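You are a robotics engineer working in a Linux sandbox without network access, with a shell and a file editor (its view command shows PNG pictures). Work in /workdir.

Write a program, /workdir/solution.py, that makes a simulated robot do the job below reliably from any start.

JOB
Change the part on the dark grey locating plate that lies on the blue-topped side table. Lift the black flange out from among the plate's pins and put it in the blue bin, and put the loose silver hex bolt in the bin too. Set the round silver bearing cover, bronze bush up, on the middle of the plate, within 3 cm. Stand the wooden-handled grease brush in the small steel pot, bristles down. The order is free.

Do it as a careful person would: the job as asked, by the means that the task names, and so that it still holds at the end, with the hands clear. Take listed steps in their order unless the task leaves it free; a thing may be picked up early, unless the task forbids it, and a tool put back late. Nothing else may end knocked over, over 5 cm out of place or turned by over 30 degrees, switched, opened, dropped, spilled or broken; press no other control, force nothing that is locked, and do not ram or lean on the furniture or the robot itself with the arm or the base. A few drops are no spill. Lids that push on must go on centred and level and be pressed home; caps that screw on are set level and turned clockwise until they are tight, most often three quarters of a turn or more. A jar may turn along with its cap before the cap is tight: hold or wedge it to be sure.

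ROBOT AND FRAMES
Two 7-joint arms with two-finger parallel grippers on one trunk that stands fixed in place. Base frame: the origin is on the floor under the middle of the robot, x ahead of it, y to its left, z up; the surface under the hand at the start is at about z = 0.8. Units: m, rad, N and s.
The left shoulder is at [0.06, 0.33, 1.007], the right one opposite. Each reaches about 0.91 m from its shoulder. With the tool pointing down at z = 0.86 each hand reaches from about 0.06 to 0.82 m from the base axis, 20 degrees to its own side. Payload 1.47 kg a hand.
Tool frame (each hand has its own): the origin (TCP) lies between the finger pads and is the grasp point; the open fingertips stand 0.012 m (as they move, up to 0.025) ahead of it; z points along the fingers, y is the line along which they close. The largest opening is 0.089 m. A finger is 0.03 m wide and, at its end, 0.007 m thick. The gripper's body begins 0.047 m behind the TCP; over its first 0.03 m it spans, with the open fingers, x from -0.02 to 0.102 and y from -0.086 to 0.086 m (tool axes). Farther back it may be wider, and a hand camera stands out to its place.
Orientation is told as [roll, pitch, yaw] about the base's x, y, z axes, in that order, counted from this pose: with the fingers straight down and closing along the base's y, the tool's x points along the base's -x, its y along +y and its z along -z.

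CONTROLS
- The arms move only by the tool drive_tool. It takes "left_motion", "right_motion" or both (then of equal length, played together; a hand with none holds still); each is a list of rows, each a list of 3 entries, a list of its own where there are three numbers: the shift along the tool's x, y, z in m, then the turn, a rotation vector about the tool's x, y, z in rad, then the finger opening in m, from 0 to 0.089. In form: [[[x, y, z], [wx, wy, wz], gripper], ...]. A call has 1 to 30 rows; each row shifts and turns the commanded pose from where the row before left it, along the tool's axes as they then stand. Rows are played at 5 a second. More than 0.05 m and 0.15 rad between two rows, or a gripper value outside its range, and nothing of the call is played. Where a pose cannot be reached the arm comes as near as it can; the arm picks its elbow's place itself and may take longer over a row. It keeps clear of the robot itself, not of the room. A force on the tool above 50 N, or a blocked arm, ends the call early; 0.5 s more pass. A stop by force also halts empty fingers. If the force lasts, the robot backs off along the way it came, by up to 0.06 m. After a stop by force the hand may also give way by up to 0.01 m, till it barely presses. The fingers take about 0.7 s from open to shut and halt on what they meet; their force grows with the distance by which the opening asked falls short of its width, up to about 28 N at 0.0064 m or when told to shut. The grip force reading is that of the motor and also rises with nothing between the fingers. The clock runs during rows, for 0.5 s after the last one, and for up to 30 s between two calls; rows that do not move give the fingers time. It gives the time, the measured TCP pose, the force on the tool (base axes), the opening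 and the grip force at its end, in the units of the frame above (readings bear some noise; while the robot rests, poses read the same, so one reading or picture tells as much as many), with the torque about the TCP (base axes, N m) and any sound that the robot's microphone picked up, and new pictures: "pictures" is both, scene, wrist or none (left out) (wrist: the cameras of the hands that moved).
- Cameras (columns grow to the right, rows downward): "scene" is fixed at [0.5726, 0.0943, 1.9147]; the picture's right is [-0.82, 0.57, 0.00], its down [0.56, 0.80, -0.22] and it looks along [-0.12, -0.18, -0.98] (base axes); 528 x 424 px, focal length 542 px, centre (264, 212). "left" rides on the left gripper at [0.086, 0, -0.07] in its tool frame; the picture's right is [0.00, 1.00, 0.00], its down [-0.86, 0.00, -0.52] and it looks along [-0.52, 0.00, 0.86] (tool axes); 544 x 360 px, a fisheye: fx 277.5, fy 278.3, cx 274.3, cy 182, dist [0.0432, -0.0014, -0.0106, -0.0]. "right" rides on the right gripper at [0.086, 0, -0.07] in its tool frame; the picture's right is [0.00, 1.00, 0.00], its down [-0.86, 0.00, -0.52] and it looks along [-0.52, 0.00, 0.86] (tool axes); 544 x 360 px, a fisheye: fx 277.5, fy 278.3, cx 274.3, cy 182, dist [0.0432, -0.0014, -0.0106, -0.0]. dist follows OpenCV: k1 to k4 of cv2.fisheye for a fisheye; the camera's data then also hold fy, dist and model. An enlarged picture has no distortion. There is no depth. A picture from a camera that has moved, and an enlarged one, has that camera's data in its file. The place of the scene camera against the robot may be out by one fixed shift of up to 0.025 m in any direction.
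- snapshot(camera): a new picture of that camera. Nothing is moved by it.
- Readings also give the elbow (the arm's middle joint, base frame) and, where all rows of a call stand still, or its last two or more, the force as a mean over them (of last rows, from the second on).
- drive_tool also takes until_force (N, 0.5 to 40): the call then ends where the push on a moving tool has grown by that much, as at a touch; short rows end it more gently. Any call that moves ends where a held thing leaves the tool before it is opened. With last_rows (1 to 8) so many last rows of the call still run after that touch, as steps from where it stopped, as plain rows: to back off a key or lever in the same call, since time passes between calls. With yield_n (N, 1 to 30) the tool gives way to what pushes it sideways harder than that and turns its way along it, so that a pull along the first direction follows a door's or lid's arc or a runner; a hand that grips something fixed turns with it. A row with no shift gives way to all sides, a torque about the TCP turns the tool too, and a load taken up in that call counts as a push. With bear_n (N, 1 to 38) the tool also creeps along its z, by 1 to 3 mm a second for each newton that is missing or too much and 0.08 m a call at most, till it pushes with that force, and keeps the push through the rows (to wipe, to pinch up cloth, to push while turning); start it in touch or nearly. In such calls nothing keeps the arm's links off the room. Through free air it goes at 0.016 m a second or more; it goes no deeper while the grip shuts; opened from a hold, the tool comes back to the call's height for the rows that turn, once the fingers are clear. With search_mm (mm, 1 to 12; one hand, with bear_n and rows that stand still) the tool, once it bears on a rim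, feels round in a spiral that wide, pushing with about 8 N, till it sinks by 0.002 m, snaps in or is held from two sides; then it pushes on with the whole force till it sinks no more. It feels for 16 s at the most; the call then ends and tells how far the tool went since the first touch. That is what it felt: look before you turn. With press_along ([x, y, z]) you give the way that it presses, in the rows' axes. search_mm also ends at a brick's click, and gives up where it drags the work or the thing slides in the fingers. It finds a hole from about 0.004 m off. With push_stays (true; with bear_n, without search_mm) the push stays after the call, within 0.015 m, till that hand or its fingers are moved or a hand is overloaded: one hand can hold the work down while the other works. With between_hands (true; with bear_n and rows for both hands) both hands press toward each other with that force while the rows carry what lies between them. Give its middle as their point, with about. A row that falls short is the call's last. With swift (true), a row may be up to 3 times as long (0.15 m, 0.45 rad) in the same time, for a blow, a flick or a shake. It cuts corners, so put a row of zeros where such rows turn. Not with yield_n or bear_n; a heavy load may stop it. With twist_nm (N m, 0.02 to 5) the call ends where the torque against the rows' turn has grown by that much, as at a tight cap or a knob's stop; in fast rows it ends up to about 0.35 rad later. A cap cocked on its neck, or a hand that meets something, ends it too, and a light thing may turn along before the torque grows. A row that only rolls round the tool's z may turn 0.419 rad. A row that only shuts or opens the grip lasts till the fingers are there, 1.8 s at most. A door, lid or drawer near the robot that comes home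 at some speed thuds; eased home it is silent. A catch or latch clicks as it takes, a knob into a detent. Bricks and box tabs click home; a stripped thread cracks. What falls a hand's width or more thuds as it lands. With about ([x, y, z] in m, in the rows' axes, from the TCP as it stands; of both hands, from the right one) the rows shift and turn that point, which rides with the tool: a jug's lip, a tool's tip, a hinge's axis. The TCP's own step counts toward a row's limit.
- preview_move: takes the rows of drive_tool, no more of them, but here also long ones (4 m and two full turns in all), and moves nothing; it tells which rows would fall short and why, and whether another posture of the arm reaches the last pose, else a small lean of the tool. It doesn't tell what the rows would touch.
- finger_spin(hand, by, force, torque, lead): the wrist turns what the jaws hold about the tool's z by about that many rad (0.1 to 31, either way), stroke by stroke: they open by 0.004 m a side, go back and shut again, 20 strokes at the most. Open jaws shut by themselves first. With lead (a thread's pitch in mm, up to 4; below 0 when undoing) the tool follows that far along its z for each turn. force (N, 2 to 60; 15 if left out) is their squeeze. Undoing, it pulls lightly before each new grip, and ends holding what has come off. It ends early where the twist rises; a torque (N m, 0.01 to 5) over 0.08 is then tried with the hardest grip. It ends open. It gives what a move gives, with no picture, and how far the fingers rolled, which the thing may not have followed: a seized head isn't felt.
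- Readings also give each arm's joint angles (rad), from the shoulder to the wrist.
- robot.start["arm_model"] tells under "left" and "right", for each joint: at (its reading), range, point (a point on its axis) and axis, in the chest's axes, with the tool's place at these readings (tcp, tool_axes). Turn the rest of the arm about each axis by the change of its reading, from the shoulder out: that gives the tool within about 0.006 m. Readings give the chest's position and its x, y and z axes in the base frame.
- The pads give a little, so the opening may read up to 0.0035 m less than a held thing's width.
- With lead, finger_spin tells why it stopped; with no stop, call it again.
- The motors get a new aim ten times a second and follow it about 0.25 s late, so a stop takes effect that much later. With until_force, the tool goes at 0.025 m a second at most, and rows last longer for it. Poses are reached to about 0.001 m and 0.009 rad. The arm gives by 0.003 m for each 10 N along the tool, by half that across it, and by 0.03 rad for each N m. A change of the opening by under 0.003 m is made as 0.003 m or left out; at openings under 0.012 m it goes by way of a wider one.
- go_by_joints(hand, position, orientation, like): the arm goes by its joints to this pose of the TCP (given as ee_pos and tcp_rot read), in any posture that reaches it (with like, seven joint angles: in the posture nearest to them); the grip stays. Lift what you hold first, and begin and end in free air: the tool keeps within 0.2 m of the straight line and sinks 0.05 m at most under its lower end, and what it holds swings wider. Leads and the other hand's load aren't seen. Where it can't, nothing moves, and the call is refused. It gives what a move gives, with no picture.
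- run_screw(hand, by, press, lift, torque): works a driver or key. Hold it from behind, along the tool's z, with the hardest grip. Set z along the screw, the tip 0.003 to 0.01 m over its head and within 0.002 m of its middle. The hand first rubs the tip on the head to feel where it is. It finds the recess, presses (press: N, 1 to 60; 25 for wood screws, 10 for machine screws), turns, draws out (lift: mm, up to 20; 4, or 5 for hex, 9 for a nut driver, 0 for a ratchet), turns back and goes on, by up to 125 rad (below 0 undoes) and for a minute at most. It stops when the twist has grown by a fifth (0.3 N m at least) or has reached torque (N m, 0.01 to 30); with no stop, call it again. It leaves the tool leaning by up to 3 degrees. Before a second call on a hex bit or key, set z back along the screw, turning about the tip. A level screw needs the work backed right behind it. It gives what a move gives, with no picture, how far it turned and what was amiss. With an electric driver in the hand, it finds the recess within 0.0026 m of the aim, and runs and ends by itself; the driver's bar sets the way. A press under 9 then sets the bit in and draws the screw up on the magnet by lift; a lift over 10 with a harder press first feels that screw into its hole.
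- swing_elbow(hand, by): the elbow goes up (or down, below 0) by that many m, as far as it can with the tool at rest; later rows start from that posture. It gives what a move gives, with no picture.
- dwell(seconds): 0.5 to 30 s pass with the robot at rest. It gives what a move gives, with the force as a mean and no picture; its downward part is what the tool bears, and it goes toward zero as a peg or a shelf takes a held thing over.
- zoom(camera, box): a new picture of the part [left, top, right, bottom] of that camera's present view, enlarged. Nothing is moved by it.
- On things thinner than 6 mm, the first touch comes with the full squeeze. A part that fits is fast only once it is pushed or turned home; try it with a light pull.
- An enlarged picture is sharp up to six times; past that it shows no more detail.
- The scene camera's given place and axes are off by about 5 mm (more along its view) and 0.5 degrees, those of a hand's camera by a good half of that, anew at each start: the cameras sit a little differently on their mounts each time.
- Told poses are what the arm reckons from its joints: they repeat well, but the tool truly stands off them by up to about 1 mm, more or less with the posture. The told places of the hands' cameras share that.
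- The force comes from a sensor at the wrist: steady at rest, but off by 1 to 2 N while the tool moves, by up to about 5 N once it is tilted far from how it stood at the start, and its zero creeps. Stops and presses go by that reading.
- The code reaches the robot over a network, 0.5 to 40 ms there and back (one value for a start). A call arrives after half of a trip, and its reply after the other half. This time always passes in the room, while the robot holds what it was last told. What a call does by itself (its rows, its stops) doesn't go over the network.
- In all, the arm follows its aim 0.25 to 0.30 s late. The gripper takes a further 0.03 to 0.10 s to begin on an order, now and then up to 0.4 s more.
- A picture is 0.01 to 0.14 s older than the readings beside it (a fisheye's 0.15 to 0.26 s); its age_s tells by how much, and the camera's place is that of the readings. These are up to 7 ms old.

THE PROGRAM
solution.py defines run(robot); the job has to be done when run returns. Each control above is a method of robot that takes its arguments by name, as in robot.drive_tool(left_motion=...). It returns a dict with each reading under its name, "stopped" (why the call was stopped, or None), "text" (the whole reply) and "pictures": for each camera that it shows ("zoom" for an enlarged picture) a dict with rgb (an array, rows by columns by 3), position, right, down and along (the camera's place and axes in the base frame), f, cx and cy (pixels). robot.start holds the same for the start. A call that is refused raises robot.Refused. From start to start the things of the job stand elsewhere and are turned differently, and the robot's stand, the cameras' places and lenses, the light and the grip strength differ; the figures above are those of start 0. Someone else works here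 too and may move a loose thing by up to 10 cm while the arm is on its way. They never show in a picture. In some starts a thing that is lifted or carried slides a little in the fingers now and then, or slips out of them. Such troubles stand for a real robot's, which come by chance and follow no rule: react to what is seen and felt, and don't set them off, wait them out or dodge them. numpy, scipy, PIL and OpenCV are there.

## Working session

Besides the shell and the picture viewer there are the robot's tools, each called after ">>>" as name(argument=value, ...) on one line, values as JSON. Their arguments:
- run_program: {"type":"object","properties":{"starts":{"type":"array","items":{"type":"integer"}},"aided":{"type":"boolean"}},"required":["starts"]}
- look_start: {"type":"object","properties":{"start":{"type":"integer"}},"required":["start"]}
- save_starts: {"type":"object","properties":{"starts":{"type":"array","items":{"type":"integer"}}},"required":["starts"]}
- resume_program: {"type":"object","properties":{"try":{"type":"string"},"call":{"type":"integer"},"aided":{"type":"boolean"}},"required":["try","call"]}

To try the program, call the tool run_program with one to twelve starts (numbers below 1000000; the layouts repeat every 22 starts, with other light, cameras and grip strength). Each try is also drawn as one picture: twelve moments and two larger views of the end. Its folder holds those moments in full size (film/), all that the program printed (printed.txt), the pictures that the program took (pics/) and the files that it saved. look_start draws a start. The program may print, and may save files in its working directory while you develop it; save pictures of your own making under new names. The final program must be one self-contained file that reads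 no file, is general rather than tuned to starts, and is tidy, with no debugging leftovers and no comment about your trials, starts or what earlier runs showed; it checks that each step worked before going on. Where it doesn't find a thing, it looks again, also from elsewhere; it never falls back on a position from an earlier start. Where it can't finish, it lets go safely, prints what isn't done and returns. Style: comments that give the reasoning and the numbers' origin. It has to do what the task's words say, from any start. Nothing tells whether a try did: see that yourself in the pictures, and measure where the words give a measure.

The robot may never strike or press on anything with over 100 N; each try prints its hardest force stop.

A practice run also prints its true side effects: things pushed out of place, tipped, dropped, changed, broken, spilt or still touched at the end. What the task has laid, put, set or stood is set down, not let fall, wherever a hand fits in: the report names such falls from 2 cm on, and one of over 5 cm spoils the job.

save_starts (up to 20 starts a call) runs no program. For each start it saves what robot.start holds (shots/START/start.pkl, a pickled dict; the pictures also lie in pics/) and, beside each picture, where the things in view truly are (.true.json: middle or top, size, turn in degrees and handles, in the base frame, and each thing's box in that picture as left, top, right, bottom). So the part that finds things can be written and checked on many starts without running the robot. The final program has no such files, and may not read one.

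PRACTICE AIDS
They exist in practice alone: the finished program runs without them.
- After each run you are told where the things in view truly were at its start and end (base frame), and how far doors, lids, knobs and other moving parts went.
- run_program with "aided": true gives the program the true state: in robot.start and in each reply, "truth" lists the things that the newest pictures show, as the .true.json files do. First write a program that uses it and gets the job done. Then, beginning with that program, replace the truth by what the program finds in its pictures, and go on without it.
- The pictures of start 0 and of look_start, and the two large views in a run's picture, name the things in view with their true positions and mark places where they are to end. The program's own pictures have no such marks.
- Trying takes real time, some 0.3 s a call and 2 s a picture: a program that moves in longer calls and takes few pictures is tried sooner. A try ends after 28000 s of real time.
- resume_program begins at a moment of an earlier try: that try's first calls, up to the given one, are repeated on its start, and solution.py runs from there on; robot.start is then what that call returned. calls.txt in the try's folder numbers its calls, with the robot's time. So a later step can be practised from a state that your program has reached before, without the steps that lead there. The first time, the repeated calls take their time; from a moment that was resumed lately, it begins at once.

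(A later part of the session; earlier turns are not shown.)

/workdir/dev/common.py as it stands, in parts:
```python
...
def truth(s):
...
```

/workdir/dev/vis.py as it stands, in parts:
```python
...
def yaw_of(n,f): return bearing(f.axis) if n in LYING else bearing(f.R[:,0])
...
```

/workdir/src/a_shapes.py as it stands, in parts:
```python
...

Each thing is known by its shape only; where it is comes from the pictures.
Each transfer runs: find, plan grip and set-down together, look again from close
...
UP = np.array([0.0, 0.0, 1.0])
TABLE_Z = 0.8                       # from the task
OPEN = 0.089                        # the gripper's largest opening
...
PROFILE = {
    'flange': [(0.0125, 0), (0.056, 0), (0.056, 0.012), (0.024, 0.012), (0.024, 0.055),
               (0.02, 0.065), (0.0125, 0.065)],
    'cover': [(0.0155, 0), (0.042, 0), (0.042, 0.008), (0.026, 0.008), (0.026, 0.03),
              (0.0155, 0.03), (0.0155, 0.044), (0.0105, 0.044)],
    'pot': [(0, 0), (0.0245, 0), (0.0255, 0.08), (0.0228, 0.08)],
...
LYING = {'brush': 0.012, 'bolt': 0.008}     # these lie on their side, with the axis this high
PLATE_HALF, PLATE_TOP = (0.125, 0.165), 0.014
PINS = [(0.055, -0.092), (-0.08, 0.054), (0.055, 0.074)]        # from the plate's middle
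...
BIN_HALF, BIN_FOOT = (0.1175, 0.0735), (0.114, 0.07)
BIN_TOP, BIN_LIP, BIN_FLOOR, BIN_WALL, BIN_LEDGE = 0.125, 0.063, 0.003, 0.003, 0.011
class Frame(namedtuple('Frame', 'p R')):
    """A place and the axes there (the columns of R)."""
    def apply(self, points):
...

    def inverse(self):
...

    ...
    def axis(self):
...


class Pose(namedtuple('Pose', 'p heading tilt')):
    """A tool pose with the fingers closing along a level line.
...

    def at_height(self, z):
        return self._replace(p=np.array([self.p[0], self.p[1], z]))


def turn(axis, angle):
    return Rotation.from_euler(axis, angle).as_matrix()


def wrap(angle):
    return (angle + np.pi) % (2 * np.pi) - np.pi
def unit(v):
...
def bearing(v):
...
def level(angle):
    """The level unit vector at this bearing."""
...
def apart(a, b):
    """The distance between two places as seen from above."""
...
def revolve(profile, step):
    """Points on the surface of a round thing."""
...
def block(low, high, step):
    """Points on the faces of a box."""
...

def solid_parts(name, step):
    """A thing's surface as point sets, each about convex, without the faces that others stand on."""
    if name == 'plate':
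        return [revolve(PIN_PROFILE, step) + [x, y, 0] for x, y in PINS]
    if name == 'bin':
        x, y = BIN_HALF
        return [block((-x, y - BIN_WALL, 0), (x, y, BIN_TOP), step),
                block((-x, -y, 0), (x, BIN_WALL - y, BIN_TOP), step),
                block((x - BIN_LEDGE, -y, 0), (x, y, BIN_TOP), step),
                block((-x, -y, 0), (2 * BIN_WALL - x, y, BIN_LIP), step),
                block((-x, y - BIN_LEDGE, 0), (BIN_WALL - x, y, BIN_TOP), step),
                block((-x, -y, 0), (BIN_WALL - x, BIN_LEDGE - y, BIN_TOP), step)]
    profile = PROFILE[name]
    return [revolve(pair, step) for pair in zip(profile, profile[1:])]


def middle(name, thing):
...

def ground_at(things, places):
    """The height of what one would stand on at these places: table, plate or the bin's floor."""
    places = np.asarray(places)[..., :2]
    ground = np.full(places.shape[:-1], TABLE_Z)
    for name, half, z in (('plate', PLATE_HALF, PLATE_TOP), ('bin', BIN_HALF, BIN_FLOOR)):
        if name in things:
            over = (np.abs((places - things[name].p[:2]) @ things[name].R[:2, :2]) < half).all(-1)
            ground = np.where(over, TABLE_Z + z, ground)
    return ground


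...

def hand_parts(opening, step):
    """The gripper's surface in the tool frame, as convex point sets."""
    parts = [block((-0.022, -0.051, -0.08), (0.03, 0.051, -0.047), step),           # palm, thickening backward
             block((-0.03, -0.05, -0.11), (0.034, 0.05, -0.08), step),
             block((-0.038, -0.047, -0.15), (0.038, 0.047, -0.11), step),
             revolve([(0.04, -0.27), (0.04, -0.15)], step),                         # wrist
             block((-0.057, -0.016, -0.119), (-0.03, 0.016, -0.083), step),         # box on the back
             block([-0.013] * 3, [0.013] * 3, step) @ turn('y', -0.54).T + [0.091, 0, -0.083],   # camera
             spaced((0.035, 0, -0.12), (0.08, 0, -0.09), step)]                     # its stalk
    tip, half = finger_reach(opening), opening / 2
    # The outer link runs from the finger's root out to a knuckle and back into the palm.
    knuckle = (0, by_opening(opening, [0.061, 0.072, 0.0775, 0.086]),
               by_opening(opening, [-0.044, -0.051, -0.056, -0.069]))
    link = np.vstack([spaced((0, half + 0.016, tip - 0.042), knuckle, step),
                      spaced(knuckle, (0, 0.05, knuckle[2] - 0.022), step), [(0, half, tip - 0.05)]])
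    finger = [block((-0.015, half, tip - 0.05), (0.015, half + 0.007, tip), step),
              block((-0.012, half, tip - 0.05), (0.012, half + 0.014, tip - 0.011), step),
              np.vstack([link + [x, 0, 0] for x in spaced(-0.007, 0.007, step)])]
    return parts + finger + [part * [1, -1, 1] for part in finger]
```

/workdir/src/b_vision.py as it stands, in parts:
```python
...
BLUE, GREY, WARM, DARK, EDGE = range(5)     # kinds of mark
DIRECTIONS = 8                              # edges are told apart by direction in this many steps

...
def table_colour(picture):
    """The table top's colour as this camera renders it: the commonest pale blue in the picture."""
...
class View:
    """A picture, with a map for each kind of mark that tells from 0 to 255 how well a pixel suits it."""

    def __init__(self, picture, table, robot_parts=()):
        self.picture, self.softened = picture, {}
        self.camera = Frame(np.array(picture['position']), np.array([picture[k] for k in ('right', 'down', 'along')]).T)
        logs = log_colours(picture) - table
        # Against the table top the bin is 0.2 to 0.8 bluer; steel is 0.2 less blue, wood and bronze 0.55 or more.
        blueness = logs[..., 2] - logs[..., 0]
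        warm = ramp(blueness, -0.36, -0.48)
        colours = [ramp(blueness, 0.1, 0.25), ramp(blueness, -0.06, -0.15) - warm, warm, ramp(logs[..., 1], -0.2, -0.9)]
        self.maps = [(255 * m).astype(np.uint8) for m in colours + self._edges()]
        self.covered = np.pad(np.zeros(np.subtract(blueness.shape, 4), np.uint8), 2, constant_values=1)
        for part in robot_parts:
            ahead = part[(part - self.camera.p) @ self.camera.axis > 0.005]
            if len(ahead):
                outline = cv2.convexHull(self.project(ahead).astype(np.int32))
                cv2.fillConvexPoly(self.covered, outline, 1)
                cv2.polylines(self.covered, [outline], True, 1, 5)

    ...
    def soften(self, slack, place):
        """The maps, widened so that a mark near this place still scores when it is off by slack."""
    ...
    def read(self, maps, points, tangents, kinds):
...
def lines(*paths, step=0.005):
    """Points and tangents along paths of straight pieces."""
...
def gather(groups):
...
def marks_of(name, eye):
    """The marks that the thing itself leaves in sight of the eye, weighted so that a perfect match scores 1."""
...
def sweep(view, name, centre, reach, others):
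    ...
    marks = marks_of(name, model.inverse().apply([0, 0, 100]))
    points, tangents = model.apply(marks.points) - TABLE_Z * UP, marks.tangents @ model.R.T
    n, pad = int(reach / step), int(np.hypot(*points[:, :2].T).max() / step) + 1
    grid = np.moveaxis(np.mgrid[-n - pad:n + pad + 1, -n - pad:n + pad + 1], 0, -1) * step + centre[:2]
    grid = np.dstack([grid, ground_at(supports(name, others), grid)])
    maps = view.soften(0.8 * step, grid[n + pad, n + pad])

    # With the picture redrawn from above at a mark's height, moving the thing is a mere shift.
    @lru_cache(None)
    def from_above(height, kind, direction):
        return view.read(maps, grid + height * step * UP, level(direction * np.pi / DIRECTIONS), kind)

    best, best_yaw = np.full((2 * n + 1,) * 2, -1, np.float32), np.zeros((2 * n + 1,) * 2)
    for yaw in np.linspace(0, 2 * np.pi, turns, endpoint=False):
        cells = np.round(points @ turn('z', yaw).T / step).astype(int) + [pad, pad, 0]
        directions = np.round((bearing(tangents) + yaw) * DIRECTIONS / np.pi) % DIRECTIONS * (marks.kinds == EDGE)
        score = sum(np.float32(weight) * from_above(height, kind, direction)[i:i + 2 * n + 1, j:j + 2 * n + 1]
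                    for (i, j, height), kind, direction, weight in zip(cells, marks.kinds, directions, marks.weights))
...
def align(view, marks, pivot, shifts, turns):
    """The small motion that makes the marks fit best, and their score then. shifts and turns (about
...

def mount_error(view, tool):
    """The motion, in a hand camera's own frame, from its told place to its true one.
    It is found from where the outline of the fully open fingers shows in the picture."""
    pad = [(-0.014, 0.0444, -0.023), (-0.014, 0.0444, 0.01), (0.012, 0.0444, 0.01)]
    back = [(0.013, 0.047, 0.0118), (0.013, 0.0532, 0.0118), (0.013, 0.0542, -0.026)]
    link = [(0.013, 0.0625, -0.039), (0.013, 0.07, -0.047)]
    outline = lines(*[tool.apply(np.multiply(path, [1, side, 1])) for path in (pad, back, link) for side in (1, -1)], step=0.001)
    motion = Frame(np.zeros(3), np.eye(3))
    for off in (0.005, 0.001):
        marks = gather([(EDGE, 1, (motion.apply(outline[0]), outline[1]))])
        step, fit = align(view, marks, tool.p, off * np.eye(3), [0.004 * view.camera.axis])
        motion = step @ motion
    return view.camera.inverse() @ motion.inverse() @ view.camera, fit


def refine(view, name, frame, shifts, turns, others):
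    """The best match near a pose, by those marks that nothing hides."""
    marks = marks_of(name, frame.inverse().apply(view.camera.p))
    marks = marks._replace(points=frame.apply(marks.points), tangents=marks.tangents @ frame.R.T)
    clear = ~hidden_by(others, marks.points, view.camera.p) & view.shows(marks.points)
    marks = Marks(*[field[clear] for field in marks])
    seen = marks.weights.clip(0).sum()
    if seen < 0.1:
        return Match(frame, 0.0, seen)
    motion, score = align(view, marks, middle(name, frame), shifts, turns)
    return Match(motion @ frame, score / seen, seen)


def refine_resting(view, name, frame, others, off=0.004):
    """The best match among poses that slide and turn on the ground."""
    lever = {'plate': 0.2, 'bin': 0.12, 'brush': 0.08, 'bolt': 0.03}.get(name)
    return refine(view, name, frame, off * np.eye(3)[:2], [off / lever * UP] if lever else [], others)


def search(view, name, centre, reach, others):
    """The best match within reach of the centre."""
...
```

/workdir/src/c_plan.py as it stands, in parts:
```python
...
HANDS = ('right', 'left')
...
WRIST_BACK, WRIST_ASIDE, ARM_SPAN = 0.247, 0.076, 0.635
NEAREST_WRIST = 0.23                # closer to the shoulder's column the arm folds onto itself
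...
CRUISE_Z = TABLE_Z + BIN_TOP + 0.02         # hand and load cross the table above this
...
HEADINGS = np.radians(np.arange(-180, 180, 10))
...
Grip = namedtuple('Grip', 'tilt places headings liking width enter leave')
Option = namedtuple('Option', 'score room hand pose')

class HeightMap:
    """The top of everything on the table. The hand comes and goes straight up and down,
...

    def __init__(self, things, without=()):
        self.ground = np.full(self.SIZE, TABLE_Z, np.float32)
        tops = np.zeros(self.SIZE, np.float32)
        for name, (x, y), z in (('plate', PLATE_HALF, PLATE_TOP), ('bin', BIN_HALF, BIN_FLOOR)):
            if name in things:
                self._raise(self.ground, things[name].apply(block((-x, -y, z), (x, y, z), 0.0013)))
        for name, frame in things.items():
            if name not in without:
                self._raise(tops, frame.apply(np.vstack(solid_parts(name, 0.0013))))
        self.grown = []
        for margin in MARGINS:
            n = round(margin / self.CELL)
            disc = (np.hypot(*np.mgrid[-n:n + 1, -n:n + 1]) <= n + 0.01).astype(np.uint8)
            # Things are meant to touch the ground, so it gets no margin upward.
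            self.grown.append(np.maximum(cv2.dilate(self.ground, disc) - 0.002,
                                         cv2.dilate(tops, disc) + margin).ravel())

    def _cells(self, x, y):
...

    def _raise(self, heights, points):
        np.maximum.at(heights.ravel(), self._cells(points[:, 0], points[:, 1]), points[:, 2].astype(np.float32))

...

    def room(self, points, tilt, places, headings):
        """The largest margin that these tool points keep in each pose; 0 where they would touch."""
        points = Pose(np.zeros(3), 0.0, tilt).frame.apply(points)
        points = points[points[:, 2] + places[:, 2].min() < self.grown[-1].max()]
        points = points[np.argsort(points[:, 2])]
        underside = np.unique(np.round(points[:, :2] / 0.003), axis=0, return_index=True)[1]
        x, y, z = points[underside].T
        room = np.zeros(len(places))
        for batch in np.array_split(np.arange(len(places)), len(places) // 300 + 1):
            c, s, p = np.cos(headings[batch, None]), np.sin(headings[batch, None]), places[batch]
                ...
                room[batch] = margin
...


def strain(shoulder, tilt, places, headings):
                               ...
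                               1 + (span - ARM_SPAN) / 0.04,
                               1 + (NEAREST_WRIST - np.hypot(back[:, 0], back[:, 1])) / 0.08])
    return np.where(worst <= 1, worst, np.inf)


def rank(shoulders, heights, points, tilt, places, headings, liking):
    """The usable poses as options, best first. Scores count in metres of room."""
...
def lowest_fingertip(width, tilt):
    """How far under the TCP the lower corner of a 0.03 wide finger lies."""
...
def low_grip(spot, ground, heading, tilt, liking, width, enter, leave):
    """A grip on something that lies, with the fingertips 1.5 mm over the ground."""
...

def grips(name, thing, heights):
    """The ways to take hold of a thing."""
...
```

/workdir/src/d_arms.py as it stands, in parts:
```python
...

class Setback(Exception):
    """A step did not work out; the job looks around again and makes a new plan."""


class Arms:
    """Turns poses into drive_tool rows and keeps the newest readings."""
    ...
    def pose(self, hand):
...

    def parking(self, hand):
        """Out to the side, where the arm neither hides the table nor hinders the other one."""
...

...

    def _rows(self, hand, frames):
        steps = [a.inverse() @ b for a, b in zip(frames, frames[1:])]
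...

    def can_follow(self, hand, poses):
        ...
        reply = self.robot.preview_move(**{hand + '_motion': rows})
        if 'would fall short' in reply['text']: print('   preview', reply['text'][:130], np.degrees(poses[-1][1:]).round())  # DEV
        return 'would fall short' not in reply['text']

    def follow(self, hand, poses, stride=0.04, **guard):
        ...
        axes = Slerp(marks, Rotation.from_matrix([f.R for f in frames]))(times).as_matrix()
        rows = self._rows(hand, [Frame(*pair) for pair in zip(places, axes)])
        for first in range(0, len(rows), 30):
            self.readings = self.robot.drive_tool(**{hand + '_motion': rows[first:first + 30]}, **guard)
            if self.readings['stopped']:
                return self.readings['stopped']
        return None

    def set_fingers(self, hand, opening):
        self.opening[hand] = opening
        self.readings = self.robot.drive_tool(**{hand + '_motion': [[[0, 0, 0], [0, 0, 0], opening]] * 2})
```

View /workdir/view/g.png

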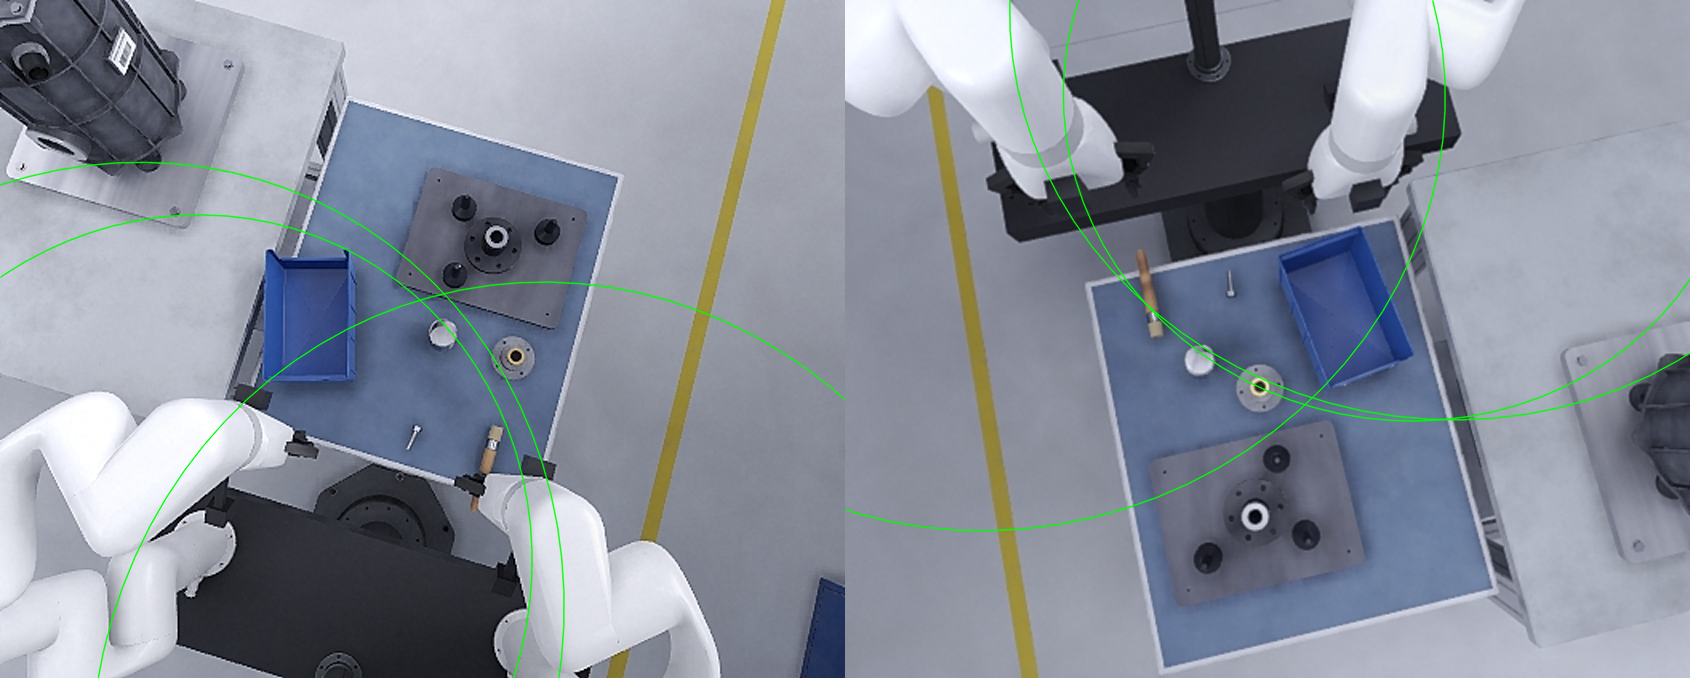

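```bash
cd /workdir && python - <<'E'
p='/workdir/src/a_shapes.py'; s=open(p).read()
s=s.replace("def solid_parts(","@lru_cache(None)\ndef solid_parts(").replace("def hand_parts(","@lru_cache(100)\ndef hand_parts(")
s=s.replace('''    def at_height(self, z):
        return self._replace(p=np.array([self.p[0], self.p[1], z]))
''','''    def at_height(self, z):
        return self._replace(p=np.array([self.p[0], self.p[1], z]))

    def raised(self, by):
        return self._replace(p=self.p + by * UP)


STILL = Frame(np.zeros(3), np.eye(3))
''')
s=s.replace('''def ground_at(''','''def yaw_of(name, thing):
    """Which way a thing points; 0 for one that is round from above."""
    return bearing(thing.axis) if name in LYING else 0.0 if name in PROFILE else bearing(thing.R[:, 0])


def shifted_by(name, before, after):
    """How far a thing's outer parts have moved."""
    return (apart(middle(name, before), middle(name, after))
            + LEVER.get(name, 0) * abs(wrap(yaw_of(name, after) - yaw_of(name, before))))


def ground_at(''')
s=s.replace("PLATE_HALF, PLATE_TOP =","LEVER = {'plate': 0.165, 'bin': 0.12, 'brush': 0.08, 'bolt': 0.024}        # half lengths of the oblong things\nPLATE_HALF, PLATE_TOP =")
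open(p,'w').write(s)

p='/workdir/src/b_vision.py'; s=open(p).read()
s=s.replace("def __init__(self, picture, table, robot_parts=()):","def __init__(self, picture, table, robot_parts=(), error=STILL):")
s=s.replace("""        self.camera = Frame(np.array(picture['position']), np.array([picture[k] for k in ('right', 'down', 'along')]).T)
""","""        axes = np.array([picture[key] for key in ('right', 'down', 'along')]).T
        self.camera = Frame(np.array(picture['position']), axes) @ error
""")
s=s.replace("""    lever = {'plate': 0.2, 'bin': 0.12, 'brush': 0.08, 'bolt': 0.03}.get(name)
    return refine(view, name, frame, off * np.eye(3)[:2], [off / lever * UP] if lever else [], others)""","""    return refine(view, name, frame, off * np.eye(3)[:2], [off / LEVER[name] * UP] if name in LEVER else [], others)""")
a=s.index("def mount_error("); b=s.index("def refine(")
s=s[:a]+s[b:]
s+='''
def camera_error(view, outline, guess, about):
    """The motion, in the camera's own frame, from its told place to its true one. It is found
    from where an outline shows whose place is known; guess is about where it seems to be moved."""
    motion = guess
    for off in (0.005, 0.002, 0.001):
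        marks = gather([(EDGE, 1, (motion.apply(outline[0]), outline[1]))])
        shifts = off * view.camera.R.T * [[1], [1], [2]]            # the task says: more along its view
        motion = align(view, marks, marks.points.mean(0), shifts, [0.005 * about])[0] @ motion
    return view.camera.inverse() @ motion.inverse() @ view.camera


def finger_outline(tool):
    """The edges of the fully open fingers that their camera sees against the room."""
    pad = [(-0.014, 0.0448, -0.023), (-0.014, 0.0448, 0.01), (0.012, 0.0448, 0.01)]
    back = [(0.013, 0.0474, 0.0118), (0.013, 0.0537, 0.0118), (0.013, 0.0547, -0.026)]
    link = [(0.013, 0.063, -0.039), (0.013, 0.0706, -0.047)]
    return lines(*[tool.apply(np.multiply(path, [1, side, 1])) for path in (pad, back, link) for side in (1, -1)], step=0.001)


def edges_of(things, eye):
    """The edges that these things show to the eye, as points and tangents."""
    points, tangents = [], []
    for name, frame in things.items():
        marks = marks_of(name, frame.inverse().apply(eye))
        points.append(frame.apply(marks.points[marks.kinds == EDGE]))
        tangents.append(marks.tangents[marks.kinds == EDGE] @ frame.R.T)
    return np.vstack(points), np.vstack(tangents)


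def table_outline(view):
    """The convex outline of the largest patch of the table's colour at the table's height."""
    grid = np.moveaxis(np.mgrid[0.1:1.2:0.004, -0.6:0.6:0.004], 0, -1)
    points = np.dstack([grid, np.full(grid.shape[:2], TABLE_Z)])
    maps = view.soften(0.002, WORK_MIDDLE)
    blue, grey, warm, dark = [view.read(maps, points, UP, kind) for kind in (BLUE, GREY, WARM, DARK)]
    bare = cv2.morphologyEx(((blue + grey + warm < 0.5) & (dark < 0.4)).astype(np.uint8), cv2.MORPH_OPEN, np.ones((5, 5)))
    _, labels, sizes, _ = cv2.connectedComponentsWithStats(bare)
    return cv2.convexHull(grid[labels == 1 + np.argmax(sizes[1:, cv2.CC_STAT_AREA])].astype(np.float32))


def depth_within(outline, place):
    """How far inside a convex outline a place lies; below 0 outside."""
    return cv2.pointPolygonTest(outline, (float(place[0]), float(place[1])), True)

'''
s=s.replace("DIRECTIONS = 8 ","WORK_MIDDLE, WORK_REACH = np.array([0.6, 0, TABLE_Z]), 0.45     # the square ahead that the arms can work in\nDIRECTIONS = 8 ")
open(p,'w').write(s)

p='/workdir/src/c_plan.py'; s=open(p).read()
s=s.replace("Option = namedtuple('Option', 'score room hand pose')","Option = namedtuple('Option', 'score room hand pose index')     # index: which of the poses asked about")
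a=s.index("    def __init__(self, things, without"); b=s.index("        self.grown = []")
s=s[:a]+'''    def __init__(self, things):
        ground = ground_at(things, np.moveaxis(np.indices(self.SIZE) + 0.5, 0, -1) * self.CELL + self.CORNER).astype(np.float32)
        tops = np.zeros(self.SIZE, np.float32)
        for name, frame in things.items():
            x, y, z = frame.apply(np.vstack(solid_parts(name, 0.0013))).T
            np.maximum.at(tops.ravel(), self._cells(x, y), z.astype(np.float32))
'''+s[b:]
s=s.replace("cv2.dilate(self.ground, disc)","cv2.dilate(ground, disc)")
a=s.index("    def _raise("); b=s.index("    def room(")
s=s[:a]+s[b:]
s=s.replace("""1 + (NEAREST_WRIST - np.hypot(back[:, 0], back[:, 1])) / 0.08])""","""1 + (NEAREST_WRIST - np.hypot(back[:, 0], back[:, 1])) / 0.08,
                               1 + (np.abs(back[:, 1] + shoulder[1]) - WORK_REACH) / 0.04])""")
a=s.index("def grips(");
s=s[:a]+'''def grips(name, thing, things):
    """The ways to take hold of a thing."""
    ground, along = float(ground_at(things, middle(name, thing))), bearing(thing.axis)
    if name == 'flange':
        # The pads take the hub's upper 25 mm. That, and the TCP standing 6 mm past the hub's axis,
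        # keeps palm and camera off the bin's walls; there the knuckles can spare 3.5 mm a side to open.
        places = thing.p + 0.054 * UP + 0.006 * level(HEADINGS)
        enter = 0.058 if ground == TABLE_Z + BIN_FLOOR else 0.072
        for tilt in np.radians([8, 14, 20, 27, 34, 42, 50]):
            yield Grip(tilt, places, HEADINGS, -0.004 * tilt, 0.048, enter, 0.055)
    elif name == 'cover':
        # By the boss, with the fingertips 3 mm over the disc; the bush slides, so it is left alone.
        for tilt in np.radians([10, 20, 28, 35, 42]):
            places = np.tile(thing.p + (0.011 + lowest_fingertip(0.052, tilt)) * UP, (len(HEADINGS), 1))
            yield Grip(tilt, places, HEADINGS, -0.004 * tilt, 0.052, 0.076, 0.066)
    elif name == 'brush':
        # Leaning toward the bristles shares the quarter turn that stands the brush up between grip
        # and set-down. 0.11 from the bristles' end, the fingers stay over the 0.08 high pot.
        for station in (0.11, 0.125):
            for tilt in np.radians([20, 30, 40, 50]):
                liking = -0.2 * (station - 0.11) - 0.005 * abs(tilt - 0.7)
                yield low_grip(thing.apply([0, 0, station]), ground, along + np.pi, tilt, liking, 0.02, 0.042, 0.06)
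    else:
        for side in (0, np.pi):
            for tilt in np.radians([-12, 0, 15, 30]):
                yield low_grip(thing.apply([0, 0, 0.012]), ground, along + side, tilt, -0.01 * abs(tilt), 0.016, 0.038, 0.026)
            # End to end, leaning away, for a bolt that lies close along a wall.
            for tilt in np.radians([-25, -12, 0, 20, 45]):
                yield low_grip(middle(name, thing), ground, along + side + np.pi / 2, tilt,
                               -0.006 - 0.006 * abs(tilt), 0.048, 0.068, 0.058)


def free_spots(name, things, table):
    """Places on the table to put a thing down between two grips, and the liking for each."""
    grid = np.mgrid[0.3:0.75:0.015, -0.35:0.35:0.015].reshape(2, -1).T
    radius = LEVER.get(name, max(r for r, _ in PROFILE[name]))
    grid = grid[[depth_within(table, p) > radius + 0.02 for p in grid]]
    solids = np.vstack([thing.apply(np.vstack(solid_parts(other, 0.01))) for other, thing in things.items()])
    gap = cKDTree(solids[:, :2]).query(grid)[0]
    flat = ground_at(things, grid[:, None] + (radius + 0.02) * level(HEADINGS)[:, :2]).max(1) == TABLE_Z
    # Open fingers need up to 0.1 around them; both arms reach well near (0.45, 0).
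    liking = 0.2 * np.minimum(gap, 0.1) - 0.02 * np.hypot(grid[:, 0] - 0.45, grid[:, 1]) - 0.02
    best = [i for i in np.argsort(-liking) if flat[i]][:25]
    return np.c_[grid[best], np.full(len(best), TABLE_Z)], liking[best]


def goal_spots(name, things):
    """Where a thing may end, and the liking for each spot."""
    if name == 'cover':
        return things['plate'].apply([[0, 0, PLATE_TOP]]), np.zeros(1)
    if name == 'brush':
        return things['pot'].apply([[0, 0, 0.004]]), np.zeros(1)            # the pot's floor is 4 mm thick
    x, y = (np.mgrid[-0.036:0.036:9j, -0.006:0.006:5j] if name == 'flange' else np.mgrid[-0.08:0.08:13j, -0.02:0.02:5j]).reshape(2, -1)
    # The flange is best toward the back, which leaves the bolt a place behind the low front wall.
    liking = 0.04 * np.abs(x) + 0.04 * x if name == 'flange' else -0.01 * np.abs(x)
    return things['bin'].apply(np.c_[x, y, np.full(len(x), BIN_FLOOR)]), liking - 0.1 * np.abs(y)


def set_downs(shoulders, heights, name, in_hand, grip, spots, liking):
    """Options for setting the held thing down on one of the spots. liking has a row for each spot."""
    # The bolt, and the brush on the table, are laid down as they lay; all else gets the tilt that stands it upright.
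    into_pot = name == 'brush' and (spots[:, 2] > TABLE_Z).any()
    tilt = grip.tilt if name in LYING and not into_pot else np.arctan2(in_hand.axis[0], -in_hand.axis[2])
    load = in_hand.apply(np.vstack(solid_parts(name, 0.003)))
    tilted = Pose(np.zeros(3), 0.0, tilt).frame
    foot = tilted.apply(middle(name, in_hand))
    foot[2] = tilted.apply(load)[:, 2].min()
    offsets = foot[0] * level(HEADINGS) + foot[1] * level(HEADINGS + np.pi / 2) + foot[2] * UP
    points = hand_parts(grip.leave, 0.004) + ([] if into_pot else [load])
    return rank(shoulders, heights, np.vstack(points), tilt, (spots[:, None] - offsets).reshape(-1, 3),
                np.tile(HEADINGS, len(spots)), np.broadcast_to(liking, (len(spots), len(HEADINGS))).ravel())

'''
open(p,'w').write(s)

p='/workdir/src/d_arms.py'; s=open(p).read()
s=s.replace("class Setback(","""# Parked arms point this far to their side, where they hide nothing of the table. The hand
# swings out no farther than this from the shoulder, which keeps it off the bench beside the table.
PARK_BEARING, PARK_RADIUS, PARK_Z = 1.15, 0.47, 1.12


class Setback(""")
a=s.index("    def parking("); b=s.index("    def _rows(")
s=s[:a]+'''    def parts(self, hand):
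        """Hand and arm as convex point sets."""
        tool, elbow = self.frame(hand), np.array(self.readings[hand + '_elbow'])
        wrist, ball = tool.apply([0, 0, -WRIST_BACK]), 0.09 * unit(block([-1] * 3, [1] * 3, 1))
        return ([tool.apply(part) for part in hand_parts(round(self.width(hand), 3), 0.01)]
                + [np.vstack([elbow + ball, end + ball]) for end in (wrist, self.shoulders[hand])])

    def parking(self, hand):
        heading = np.copysign(PARK_BEARING, self.shoulders[hand][1])
        return Pose(self.shoulders[hand] + PARK_RADIUS * level(heading), heading, 0.0).at_height(PARK_Z)

    def is_parked(self, hand):
        return apart(self.pose(hand).p, self.parking(hand).p) < 0.03

    def park(self, hand):
        """Swing aside from a pose that is clear of everything."""
        parking = self.parking(hand)
        if not self.is_parked(hand):
            start = self.pose(hand)
            start = start.at_height(max(start.p[2], PARK_Z - 0.05))
            self.follow(hand, [start] + self.arc(hand, start, parking))
            # With the upper arm upright, joints 1 and 3 can wind up against each other; this unwinds them.
            self.readings = self.robot.go_by_joints(
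                hand=hand, position=parking.p.tolist(), orientation=[0, 0, float(wrap(parking.heading + np.pi))],
                like=[-PARK_BEARING, 0, 0, np.pi / 2, 0, np.pi / 2, 0])

    def arc(self, hand, start, end):
        """Poses that swing the hand round the shoulder, which stays in reach and
        never takes the last joint through the gap in its range."""
        shoulder = self.shoulders[hand]

        def polar(pose):
            to_wrist = bearing(pose.p - WRIST_BACK * pose.frame.axis - shoulder)
            return [apart(pose.p, shoulder), bearing(pose.p - shoulder), to_wrist + wrap(pose.heading - to_wrist), pose.tilt, pose.p[2]]

        poses = []
        for radius, angle, heading, tilt, z in np.linspace(polar(start), polar(end), 8)[1:-1]:
            radius = min(radius, PARK_RADIUS + max(0, 0.35 - angle * np.sign(shoulder[1])))
            poses.append(Pose(shoulder + radius * level(angle), heading, tilt).at_height(z))
        return poses + [end]

'''+s[b:]
s=s.replace("""        if 'would fall short' in reply['text']: print('   preview', reply['text'][:130], np.degrees(poses[-1][1:]).round())  # DEV
""","")
s=s.replace("""        rows = self._rows(hand, [Frame(*pair) for pair in zip(places, axes)])
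""","""        # The last row stands still, so that the next picture shows the hand at rest.
        rows = self._rows(hand, [Frame(*pair) for pair in zip(places, axes)] + frames[-1:])
""")
s=s.replace("""                return self.readings['stopped']
        return None
""","""                return self.readings['stopped']
        # Taking up the flange's 12 N bends the arm by 4 mm; more than twice that is a miss.
        miss = self._rows(hand, [self.frame(hand), frames[-1]])[0]
        return 'the pose was not reached' if np.linalg.norm(miss[0]) > 0.009 or np.linalg.norm(miss[1]) > 0.08 else None

    def go(self, hand, poses, **how):
        stopped = self.follow(hand, poses, **how)
        if stopped:
            raise Setback(stopped)
""")
s=s.replace("opening]] * 2})","opening]] * 3})")
open(p,'w').write(s)
E
cat > src/e_world.py <<'E'

# ---------------------------------------------------------------------------
# Keeping track of where the things are.
# ---------------------------------------------------------------------------

THINGS = ('plate', 'bin', 'flange', 'cover', 'pot', 'brush', 'bolt')       # the large ones, which hide others, first
# Right matches fit by 0.55 to 0.85. Wrong ones stay under 0.4 unless they share edges with the right one.
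FOUND, SURE, IN_VIEW = 0.45, 0.6, 0.3

Load = namedtuple('Load', 'name hand grip in_hand')


class World:
    """What is known of the things on the table and in the hand, and the cameras that tell it."""

    def __init__(self, robot, arms):
        self.robot, self.arms = robot, arms
        self.things, self.doubt, self.load, self.table, self.brush_in_pot = {}, {}, None, None, False
        pictures = robot.start['pictures']
        self.colours = {camera: table_colour(picture) for camera, picture in pictures.items()}
        self.errors = {'scene': STILL}
        for hand in HANDS:
            view = View(pictures[hand], self.colours[hand])
            self.errors[hand] = camera_error(view, finger_outline(arms.frame(hand)), STILL, view.camera.axis)

    def others(self, name):
        return {other: frame for other, frame in self.things.items() if other != name}

    def view(self, camera, mask_load=True):
        if camera == 'scene':
            # Four enlarged quarters give about 1.3 mm a pixel, enough for the bolt.
            v, u = np.array(self.robot.start['pictures'][camera]['rgb'].shape[:2]) // 2
            tiles = [[self.robot.zoom(camera=camera, box=[int(left), int(top), int(left + u), int(top + v)])['pictures']['zoom']
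                      for left in (0, u)] for top in (0, v)]
            picture = dict(tiles[0][0], rgb=np.vstack([np.hstack([tile['rgb'] for tile in row]) for row in tiles]))
            parts = [part for hand in HANDS for part in self.arms.parts(hand)]
        else:
            picture = self.robot.snapshot(camera=camera)['pictures'][camera]
            parts = [part for part in self.arms.parts(camera) if ((part - picture['position']) @ picture['along']).min() > 0.015]
        if self.load and mask_load:
            held = self.arms.frame(self.load.hand) @ self.load.in_hand
            parts += [held.apply(part) for part in solid_parts(self.load.name, 0.01)]
        return View(picture, self.colours[camera], parts, self.errors[camera])

    def believable(self, name, match):
        """A good match, and on the table: the yellow line on the floor has the brush's colour and width."""
        if match.fit < FOUND or match.seen < IN_VIEW:
            return False
        place = middle(name, match.frame)
        return name not in PROFILE or depth_within(self.table, place) > -0.03 or ground_at(self.things, place) > TABLE_Z

    def note(self, name, match, view):
        """Take a match for the thing's place, unless it only repeats a better one."""
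        sight = view.camera.p - middle(name, match.frame)
        # 1 mm from the arm and a quarter of a degree from the camera, stretched by a slanting view.
        doubt = (0.001 + 0.004 * np.linalg.norm(sight)) / max(unit(sight)[2], 0.1) / np.sqrt(match.seen)
        if (name not in self.things or doubt < 1.2 * self.doubt[name]
                or shifted_by(name, self.things[name], match.frame) > 1.5 * doubt + self.doubt[name]):
            self.things[name], self.doubt[name] = match.frame, doubt

    def follow(self, view, name, thorough):
        """Find a thing where it was or as far off as someone may have moved it.
        Gives True if it was found, False if its place is empty and None if its place is hidden."""
        others = self.others(name)
        match = refine_resting(view, name, self.things[name], others)
        in_view = match.seen >= IN_VIEW
        if thorough or (in_view and match.fit < SURE):
            rival = search(view, name, middle(name, self.things[name]), 0.14, others)
            if self.believable(name, rival) and rival.fit > (match.fit + 0.04 if in_view else SURE):
                match = rival
        if self.believable(name, match):
            self.note(name, match, view)
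            return True
        return False if in_view else None

    def look(self, hand, target=None):
        """Bring all that this hand's camera sees up to date. The target must not be gone."""
        view = self.view(hand, mask_load=False)
        if self.load:
            self.measure_load(view)
            held = self.arms.frame(hand) @ self.load.in_hand
            view.cover([held.apply(part) for part in solid_parts(self.load.name, 0.01)])
        found = {name: self.follow(view, name, name == target) for name in list(self.things)}
        if target and not found[target]:
            from_above = self.follow(self.view('scene'), target, True)
            if not from_above and False in (found[target], from_above):
                raise Setback(f'the {target} is not where it was')

    def measure_load(self, view):
        """Between flat pads a thing can slide two ways and turn about the line along which they close."""
        name, hand, _, in_hand = self.load
        if name == 'bolt':                  # its marks hold only from above, and the bin leaves it room to spare
            return
        tool = self.arms.frame(hand)
        x, y, z = tool.R.T

        def fitted(frame, off):
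            return refine(view, name, frame, [off * x, off * z, 0.001 * y], [12 * off * y], self.things)

        held = tool @ in_hand
        match = fitted(held, 0.002)
        for drop in (0, 0.012):
            slid = fitted(fitted(Frame(held.p - drop * UP, held.R), 0.008).frame, 0.002)
            if slid.fit > match.fit + 0.02:
                match = slid
        if match.fit > FOUND and match.seen > 0.5:
            self.load = self.load._replace(in_hand=tool.inverse() @ match.frame)

    def survey(self):
        """Find everything anew in the scene camera. Gives the view and the names of what it does not show."""
        view, earlier, self.things = self.view('scene'), self.things, {}
        self.table = table_outline(view)
        for name in THINGS:
            if name == 'brush':
                self.brush_in_pot = 'pot' in self.things and self.shows_brush_in_pot(view)
                if self.brush_in_pot:
                    continue
            match = search(view, name, WORK_MIDDLE, WORK_REACH, self.things)
            if name in earlier:
                stayed = refine_resting(view, name, earlier[name], self.things)
                if self.believable(name, stayed) and stayed.fit > match.fit - 0.05:
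                    match = stayed
            if self.believable(name, match):
                if name in earlier:
                    self.things[name] = earlier[name]
                self.note(name, match, view)
        return view

    def shows_brush_in_pot(self, view):
        """The handle covers at least a seventh of the pot's mouth, from whichever side it is seen."""
        mouth = self.things['pot'].apply(revolve([(0, 0.08), (0.0228, 0.08)], 0.002))
        return view.read(view.soften(0.001, mouth[0]), mouth, UP, WARM).mean() > 0.1

    def missing(self):
        return [name for name in THINGS if name not in self.things and not (name == 'brush' and self.brush_in_pot)]

    def correct_scene_camera(self, overview, hand):
        """The scene camera's place may be out by 25 mm; what a hand's camera sees tells by how much."""
        view, close = self.view(hand), {}
        for name, frame in self.things.items():
            match = search(view, name, middle(name, frame), 0.05, close)
            if match.fit > FOUND and match.seen > 0.5:
                close[name] = match.frame
        if len(close) < 2:
            return False
        shift = np.median([middle(name, self.things[name]) - middle(name, close[name]) for name in close], axis=0)
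        self.errors['scene'] = camera_error(overview, edges_of(close, overview.camera.p), Frame(shift, np.eye(3)), UP)
        return True

E
cat > src/f_job.py <<'E'

# ---------------------------------------------------------------------------
# The job.
# ---------------------------------------------------------------------------

# The flange goes first: it frees the plate and needs the bin's whole width. The brush goes last: standing, it is in the way.
GOALS = {'flange': 'bin', 'bolt': 'bin', 'cover': 'plate', 'brush': 'pot'}
ROOMY = 0.006                       # twice the error of a place seen from close by
TRIES = 8                           # for each thing
NUDGE = 6                           # N; a stop on the way in, well over the sensor's 2 N error in motion

Plan = namedtuple('Plan', 'score grip pick put staged')


class Job:
    def __init__(self, robot):
        self.robot, self.arms = robot, Arms(robot)
        self.world = World(robot, self.arms)
        self.tries = dict.fromkeys(GOALS, 0)
        self.set_down, self.staged = set(), set()
        self.random = np.random.default_rng(0)

    # -- getting about

    def hover(self, pose, load=None):
        """The pose straight above at which hand and load clear everything on the table."""
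        load = load or self.world.load
        points = hand_parts(0.02, 0.02) + ([load.in_hand.apply(np.vstack(solid_parts(load.name, 0.01)))] if load else [])
        return pose.raised(max(0, CRUISE_Z - pose.frame.apply(np.vstack(points))[:, 2].min()))

    def route(self, hand, start, end, load=None):
        """Straight up, then over to above the end."""
        up = self.hover(start, load)
        return [up] + [self.hover(pose, load) for pose in self.arms.arc(hand, up, self.hover(end, load))]

    def rise(self, hand):
        here = self.arms.pose(hand)
        if self.hover(here).p[2] > here.p[2] + 0.005:
            self.arms.go(hand, [self.hover(here)], stride=0.025)

    def travel(self, hand, end):
        self.rise(hand)
        self.arms.go(hand, self.route(hand, self.arms.pose(hand), end), stride=0.03 if self.world.load else 0.04)

    def park(self):
        for hand in HANDS:
            self.rise(hand)
            self.arms.park(hand)

    def look_from_above(self, place):
        """Bring the nearer hand's camera over a place, looking down from 0.4 over the table. Gives that hand."""
        hand = min(HANDS, key=lambda hand: apart(place, self.arms.shoulders[hand]))
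        self.arms.park(HANDS[1 - HANDS.index(hand)])
        shoulder = self.arms.shoulders[hand]
        heading = bearing(place - shoulder)
        # Tilted by 0.35 the camera stands 0.057 beyond the TCP and looks past the open fingers.
        reach = np.clip(apart(place, shoulder) - 0.057, 0.36, 0.65)
        self.arms.opening[hand] = OPEN
        self.travel(hand, Pose(shoulder + reach * level(heading), heading, 0.35).at_height(PARK_Z))
        return hand

    # -- finding

    def calibrate(self):
        self.park()
        overview = self.world.survey()
        for place in ([0.52, -0.02, TABLE_Z], [0.6, 0.1, TABLE_Z]):
            if self.world.correct_scene_camera(overview, self.look_from_above(np.array(place))):
                break
        self.world.things = {}

    def survey(self):
        """Find everything; what the scene camera misses is looked for from over the bin and four other places."""
        self.park()
        world = self.world
        world.survey()
        places = [world.things['bin'].p] if 'bin' in world.things else []
        for place in places + [np.array([x, y, TABLE_Z]) for y in (0.2, -0.1) for x in (0.4, 0.7)]:
            wanted = [name for name in world.missing() if self.tries.get(name, 0) < TRIES]
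            if not wanted:
                return
            view = world.view(self.look_from_above(place))
            for name in wanted:
                match = search(view, name, view.camera.p, 0.3, world.things)
                if world.believable(name, match):
                    world.note(name, match, view)

    def at_goal(self, name):
        things = self.world.things
        if name == 'brush':
            return self.world.brush_in_pot
        if name not in things or GOALS[name] not in things:
            return False
        offset = things[GOALS[name]].inverse().apply(middle(name, things[name]))[:2]
        # Half of the task's 3 cm leaves the rest for the error of the measurement.
        return np.hypot(*offset) < 0.015 if name == 'cover' else (np.abs(offset) < BIN_FOOT).all()

    # -- planning

    def whims(self, name, shape):
        """A little chance in the liking after two tries, so that a way that fails is not tried for ever."""
        return self.random.normal(0, 0.0005 * max(0, self.tries[name] - 2), shape)

    def spots(self, name, staged):
        others = self.world.others(name)
        spots, liking = free_spots(name, others, self.world.table) if staged else goal_spots(name, others)
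        return spots, liking[:, None] + self.whims(name, len(HEADINGS))

    def plans(self, name, heights, staged):
        """For each way of gripping and each hand, the best grip with the best set-down."""
        thing, spots, plans = self.world.things[name], self.spots(name, staged), []
        for grip in grips(name, thing, self.world.things):
            picks = rank(self.arms.shoulders, heights, np.vstack(hand_parts(grip.enter, 0.004)), grip.tilt,
                         grip.places, grip.headings, grip.liking + self.whims(name, len(grip.places)))
            if not picks:
                continue
            shoulders = {pick.hand: self.arms.shoulders[pick.hand] for pick in picks}
            puts = set_downs(shoulders, heights, name, picks[0].pose.frame.inverse() @ thing, grip, *spots)
            for hand in {put.hand for put in puts}:
                pick, put = [next(option for option in options if option.hand == hand) for options in (picks, puts)]
                # The hand that is out already is worth a millimetre or two.
                plans.append(Plan(pick.score + put.score - 0.002 * self.arms.is_parked(hand), grip, pick, put, staged))
        return sorted(plans, key=lambda plan: -plan.score)

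    def plan(self, name):
        """The best plan that the arm can follow. Where no one grip suits both ends with room
        to spare, the thing is staged: put down on a free spot, to be gripped anew."""
        heights = HeightMap(self.world.others(name))

        def by_merit():
            direct = self.plans(name, heights, False)
            yield from [plan for plan in direct if min(plan.pick.room, plan.put.room) >= ROOMY]
            staged = self.plans(name, heights, True)
            tight = [plan for plan in direct if min(plan.pick.room, plan.put.room) < ROOMY]
            gains = [plan for plan in staged if all(plan.pick.room > min(t.pick.room, t.put.room) for t in tight)]
            yield from tight + staged if name in self.staged else gains + tight + staged

        for plan in by_merit():
            hand, pick, put = plan.pick.hand, plan.pick.pose, plan.put.pose
            self.arms.park(HANDS[1 - HANDS.index(hand)])
            load = Load(name, hand, plan.grip, pick.frame.inverse() @ self.world.things[name])
            if self.arms.can_follow(hand, self.route(hand, self.arms.pose(hand), pick) + [pick] + self.route(hand, pick, put, load) + [put]):
                return plan
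        raise Setback('no grip is in reach and has room')

    # -- taking up and setting down

    def approach(self, name, plan):
        """Come down round the thing, with a look before each stage and before closing.
        Gives False if the thing or its neighbours are no longer where the plan needs them."""
        hand, planned, before = plan.pick.hand, plan.pick.pose, self.world.things[name]
        # 0.055 over the grip the fingertips are still clear of the tallest thing that they take.
        for height, allowed in ((0.055, 0.01), (0.0, 0.006), (None, 0.006)):
            last = self.world.things[name]
            self.world.look(hand, name)
            now = self.world.things[name]
            spin = wrap(yaw_of(name, now) - yaw_of(name, before))
            aim = Pose(middle(name, now) + turn('z', spin) @ (planned.p - middle(name, before)), planned.heading + spin, planned.tilt)
            if shifted_by(name, last, now) > allowed:
                return False
            if height is None:
                return True
            room = HeightMap(self.world.others(name)).room(
                np.vstack(hand_parts(plan.grip.enter, 0.004)), aim.tilt, aim.p[None], np.array([aim.heading]))[0]
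            if room < min(plan.pick.room, ROOMY) - 0.0025:
                return False
            self.arms.go(hand, [aim.at_height(self.arms.pose(hand).p[2]), aim.raised(height)], until_force=NUDGE)

    def take(self, name):
        """Grip a thing and lift it. Gives whether it is to be staged."""
        for _ in range(5):
            plan = self.plan(name)
            hand, grip = plan.pick.hand, plan.grip
            self.arms.opening[hand] = grip.enter
            self.travel(hand, plan.pick.pose)
            if self.approach(name, plan):
                break
            self.rise(hand)
        else:
            raise Setback('it does not stay where it was seen')
        self.set_down.discard(name)
        self.arms.set_fingers(hand, 0.0)
        # The pads give by up to 3.5 mm, and the bolt's shank is 6 mm thinner than its head.
        if not -0.008 < self.arms.width(hand) - grip.width < 0.005:
            width = self.arms.width(hand)
            self.arms.set_fingers(hand, grip.enter)
            raise Setback(f'the fingers closed to {width:.3f} m instead of {grip.width:.3f} m')
        self.world.load = Load(name, hand, grip, self.arms.frame(hand).inverse() @ self.world.things.pop(name))
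        self.rise(hand)
        return plan.staged

    def holding(self):
        """Empty fingers shut; the thinnest thing, the bolt's shank, keeps them 10 mm apart."""
        return self.world.load is not None and self.arms.width(self.world.load.hand) > 0.005

    def choose_set_down(self, staged, chosen):
        """A set-down for the load as it now sits, the one chosen before if that still has room; None if there is none."""
        name, hand, grip, in_hand = self.world.load
        options = set_downs({hand: self.arms.shoulders[hand]}, HeightMap(self.world.things), name, in_hand, grip, *self.spots(name, staged))
        if chosen and options:
            alike = [option for option in options if option.pose.heading == chosen.pose.heading
                     and option.room >= min(options[0].room, ROOMY + 0.002) - 0.0025]
            nearest = min(alike, key=lambda option: apart(option.pose.p, chosen.pose.p), default=None)
            if nearest and apart(nearest.pose.p, chosen.pose.p) < 0.012 and abs(nearest.pose.tilt - chosen.pose.tilt) < 0.1:
                return nearest
        here = self.arms.pose(hand)
        best_by_heading = {}
        for option in options:
            best_by_heading.setdefault(option.pose.heading, option)
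        return next((option for option in list(best_by_heading.values())[:12]
                     if self.arms.can_follow(hand, self.route(hand, here, option.pose) + [option.pose])), None)

    def lower(self, staged):
        """Carry the load over its place and down till it stands. Gives whether that place is a staging spot."""
        name, hand = self.world.load[:2]
        option, touched, blocked = None, False, 0
        for _ in range(14):
            if not self.holding():
                raise Setback('it slipped out of the fingers')
            self.world.look(hand, GOALS[name] if option and not staged else None)
            option = self.choose_set_down(staged, option)
            if not option:
                if staged:
                    break
                staged = True
                continue
            here, aim = self.arms.pose(hand), option.pose
            gap = here.p[2] - aim.p[2]
            if touched and gap < 0.008 and apart(here.p, aim.p) < 0.02:
                return staged
            # A slide in the fingers can feel like a touch once; a second early touch is something in the way.
            blocked += touched
            if blocked > 1:
                break
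            touched = False
            if apart(here.p, aim.p) > 0.012 or abs(wrap(aim.heading - here.heading)) + abs(aim.tilt - here.tilt) > 0.12:
                self.travel(hand, aim)
                continue
            # The last 2 cm go at 15 mm a second, since a stop takes effect a quarter of a second late.
            last = gap < 0.03
            way = [aim.at_height(here.p[2]), aim.raised(-0.01 if last else 0.02)]
            stopped = self.arms.follow(hand, way, stride=0.003 if last else 0.02, until_force=10 if name == 'flange' else 4)
            touched = bool(self.arms.readings['stopped'])
            if not touched and (last or stopped):
                break
        raise Setback('it could not be set down' if self.holding() else 'it slipped out of the fingers')

    def let_go(self):
        name, hand, grip, _ = self.world.load
        self.arms.set_fingers(hand, grip.leave)
        self.world.load = None
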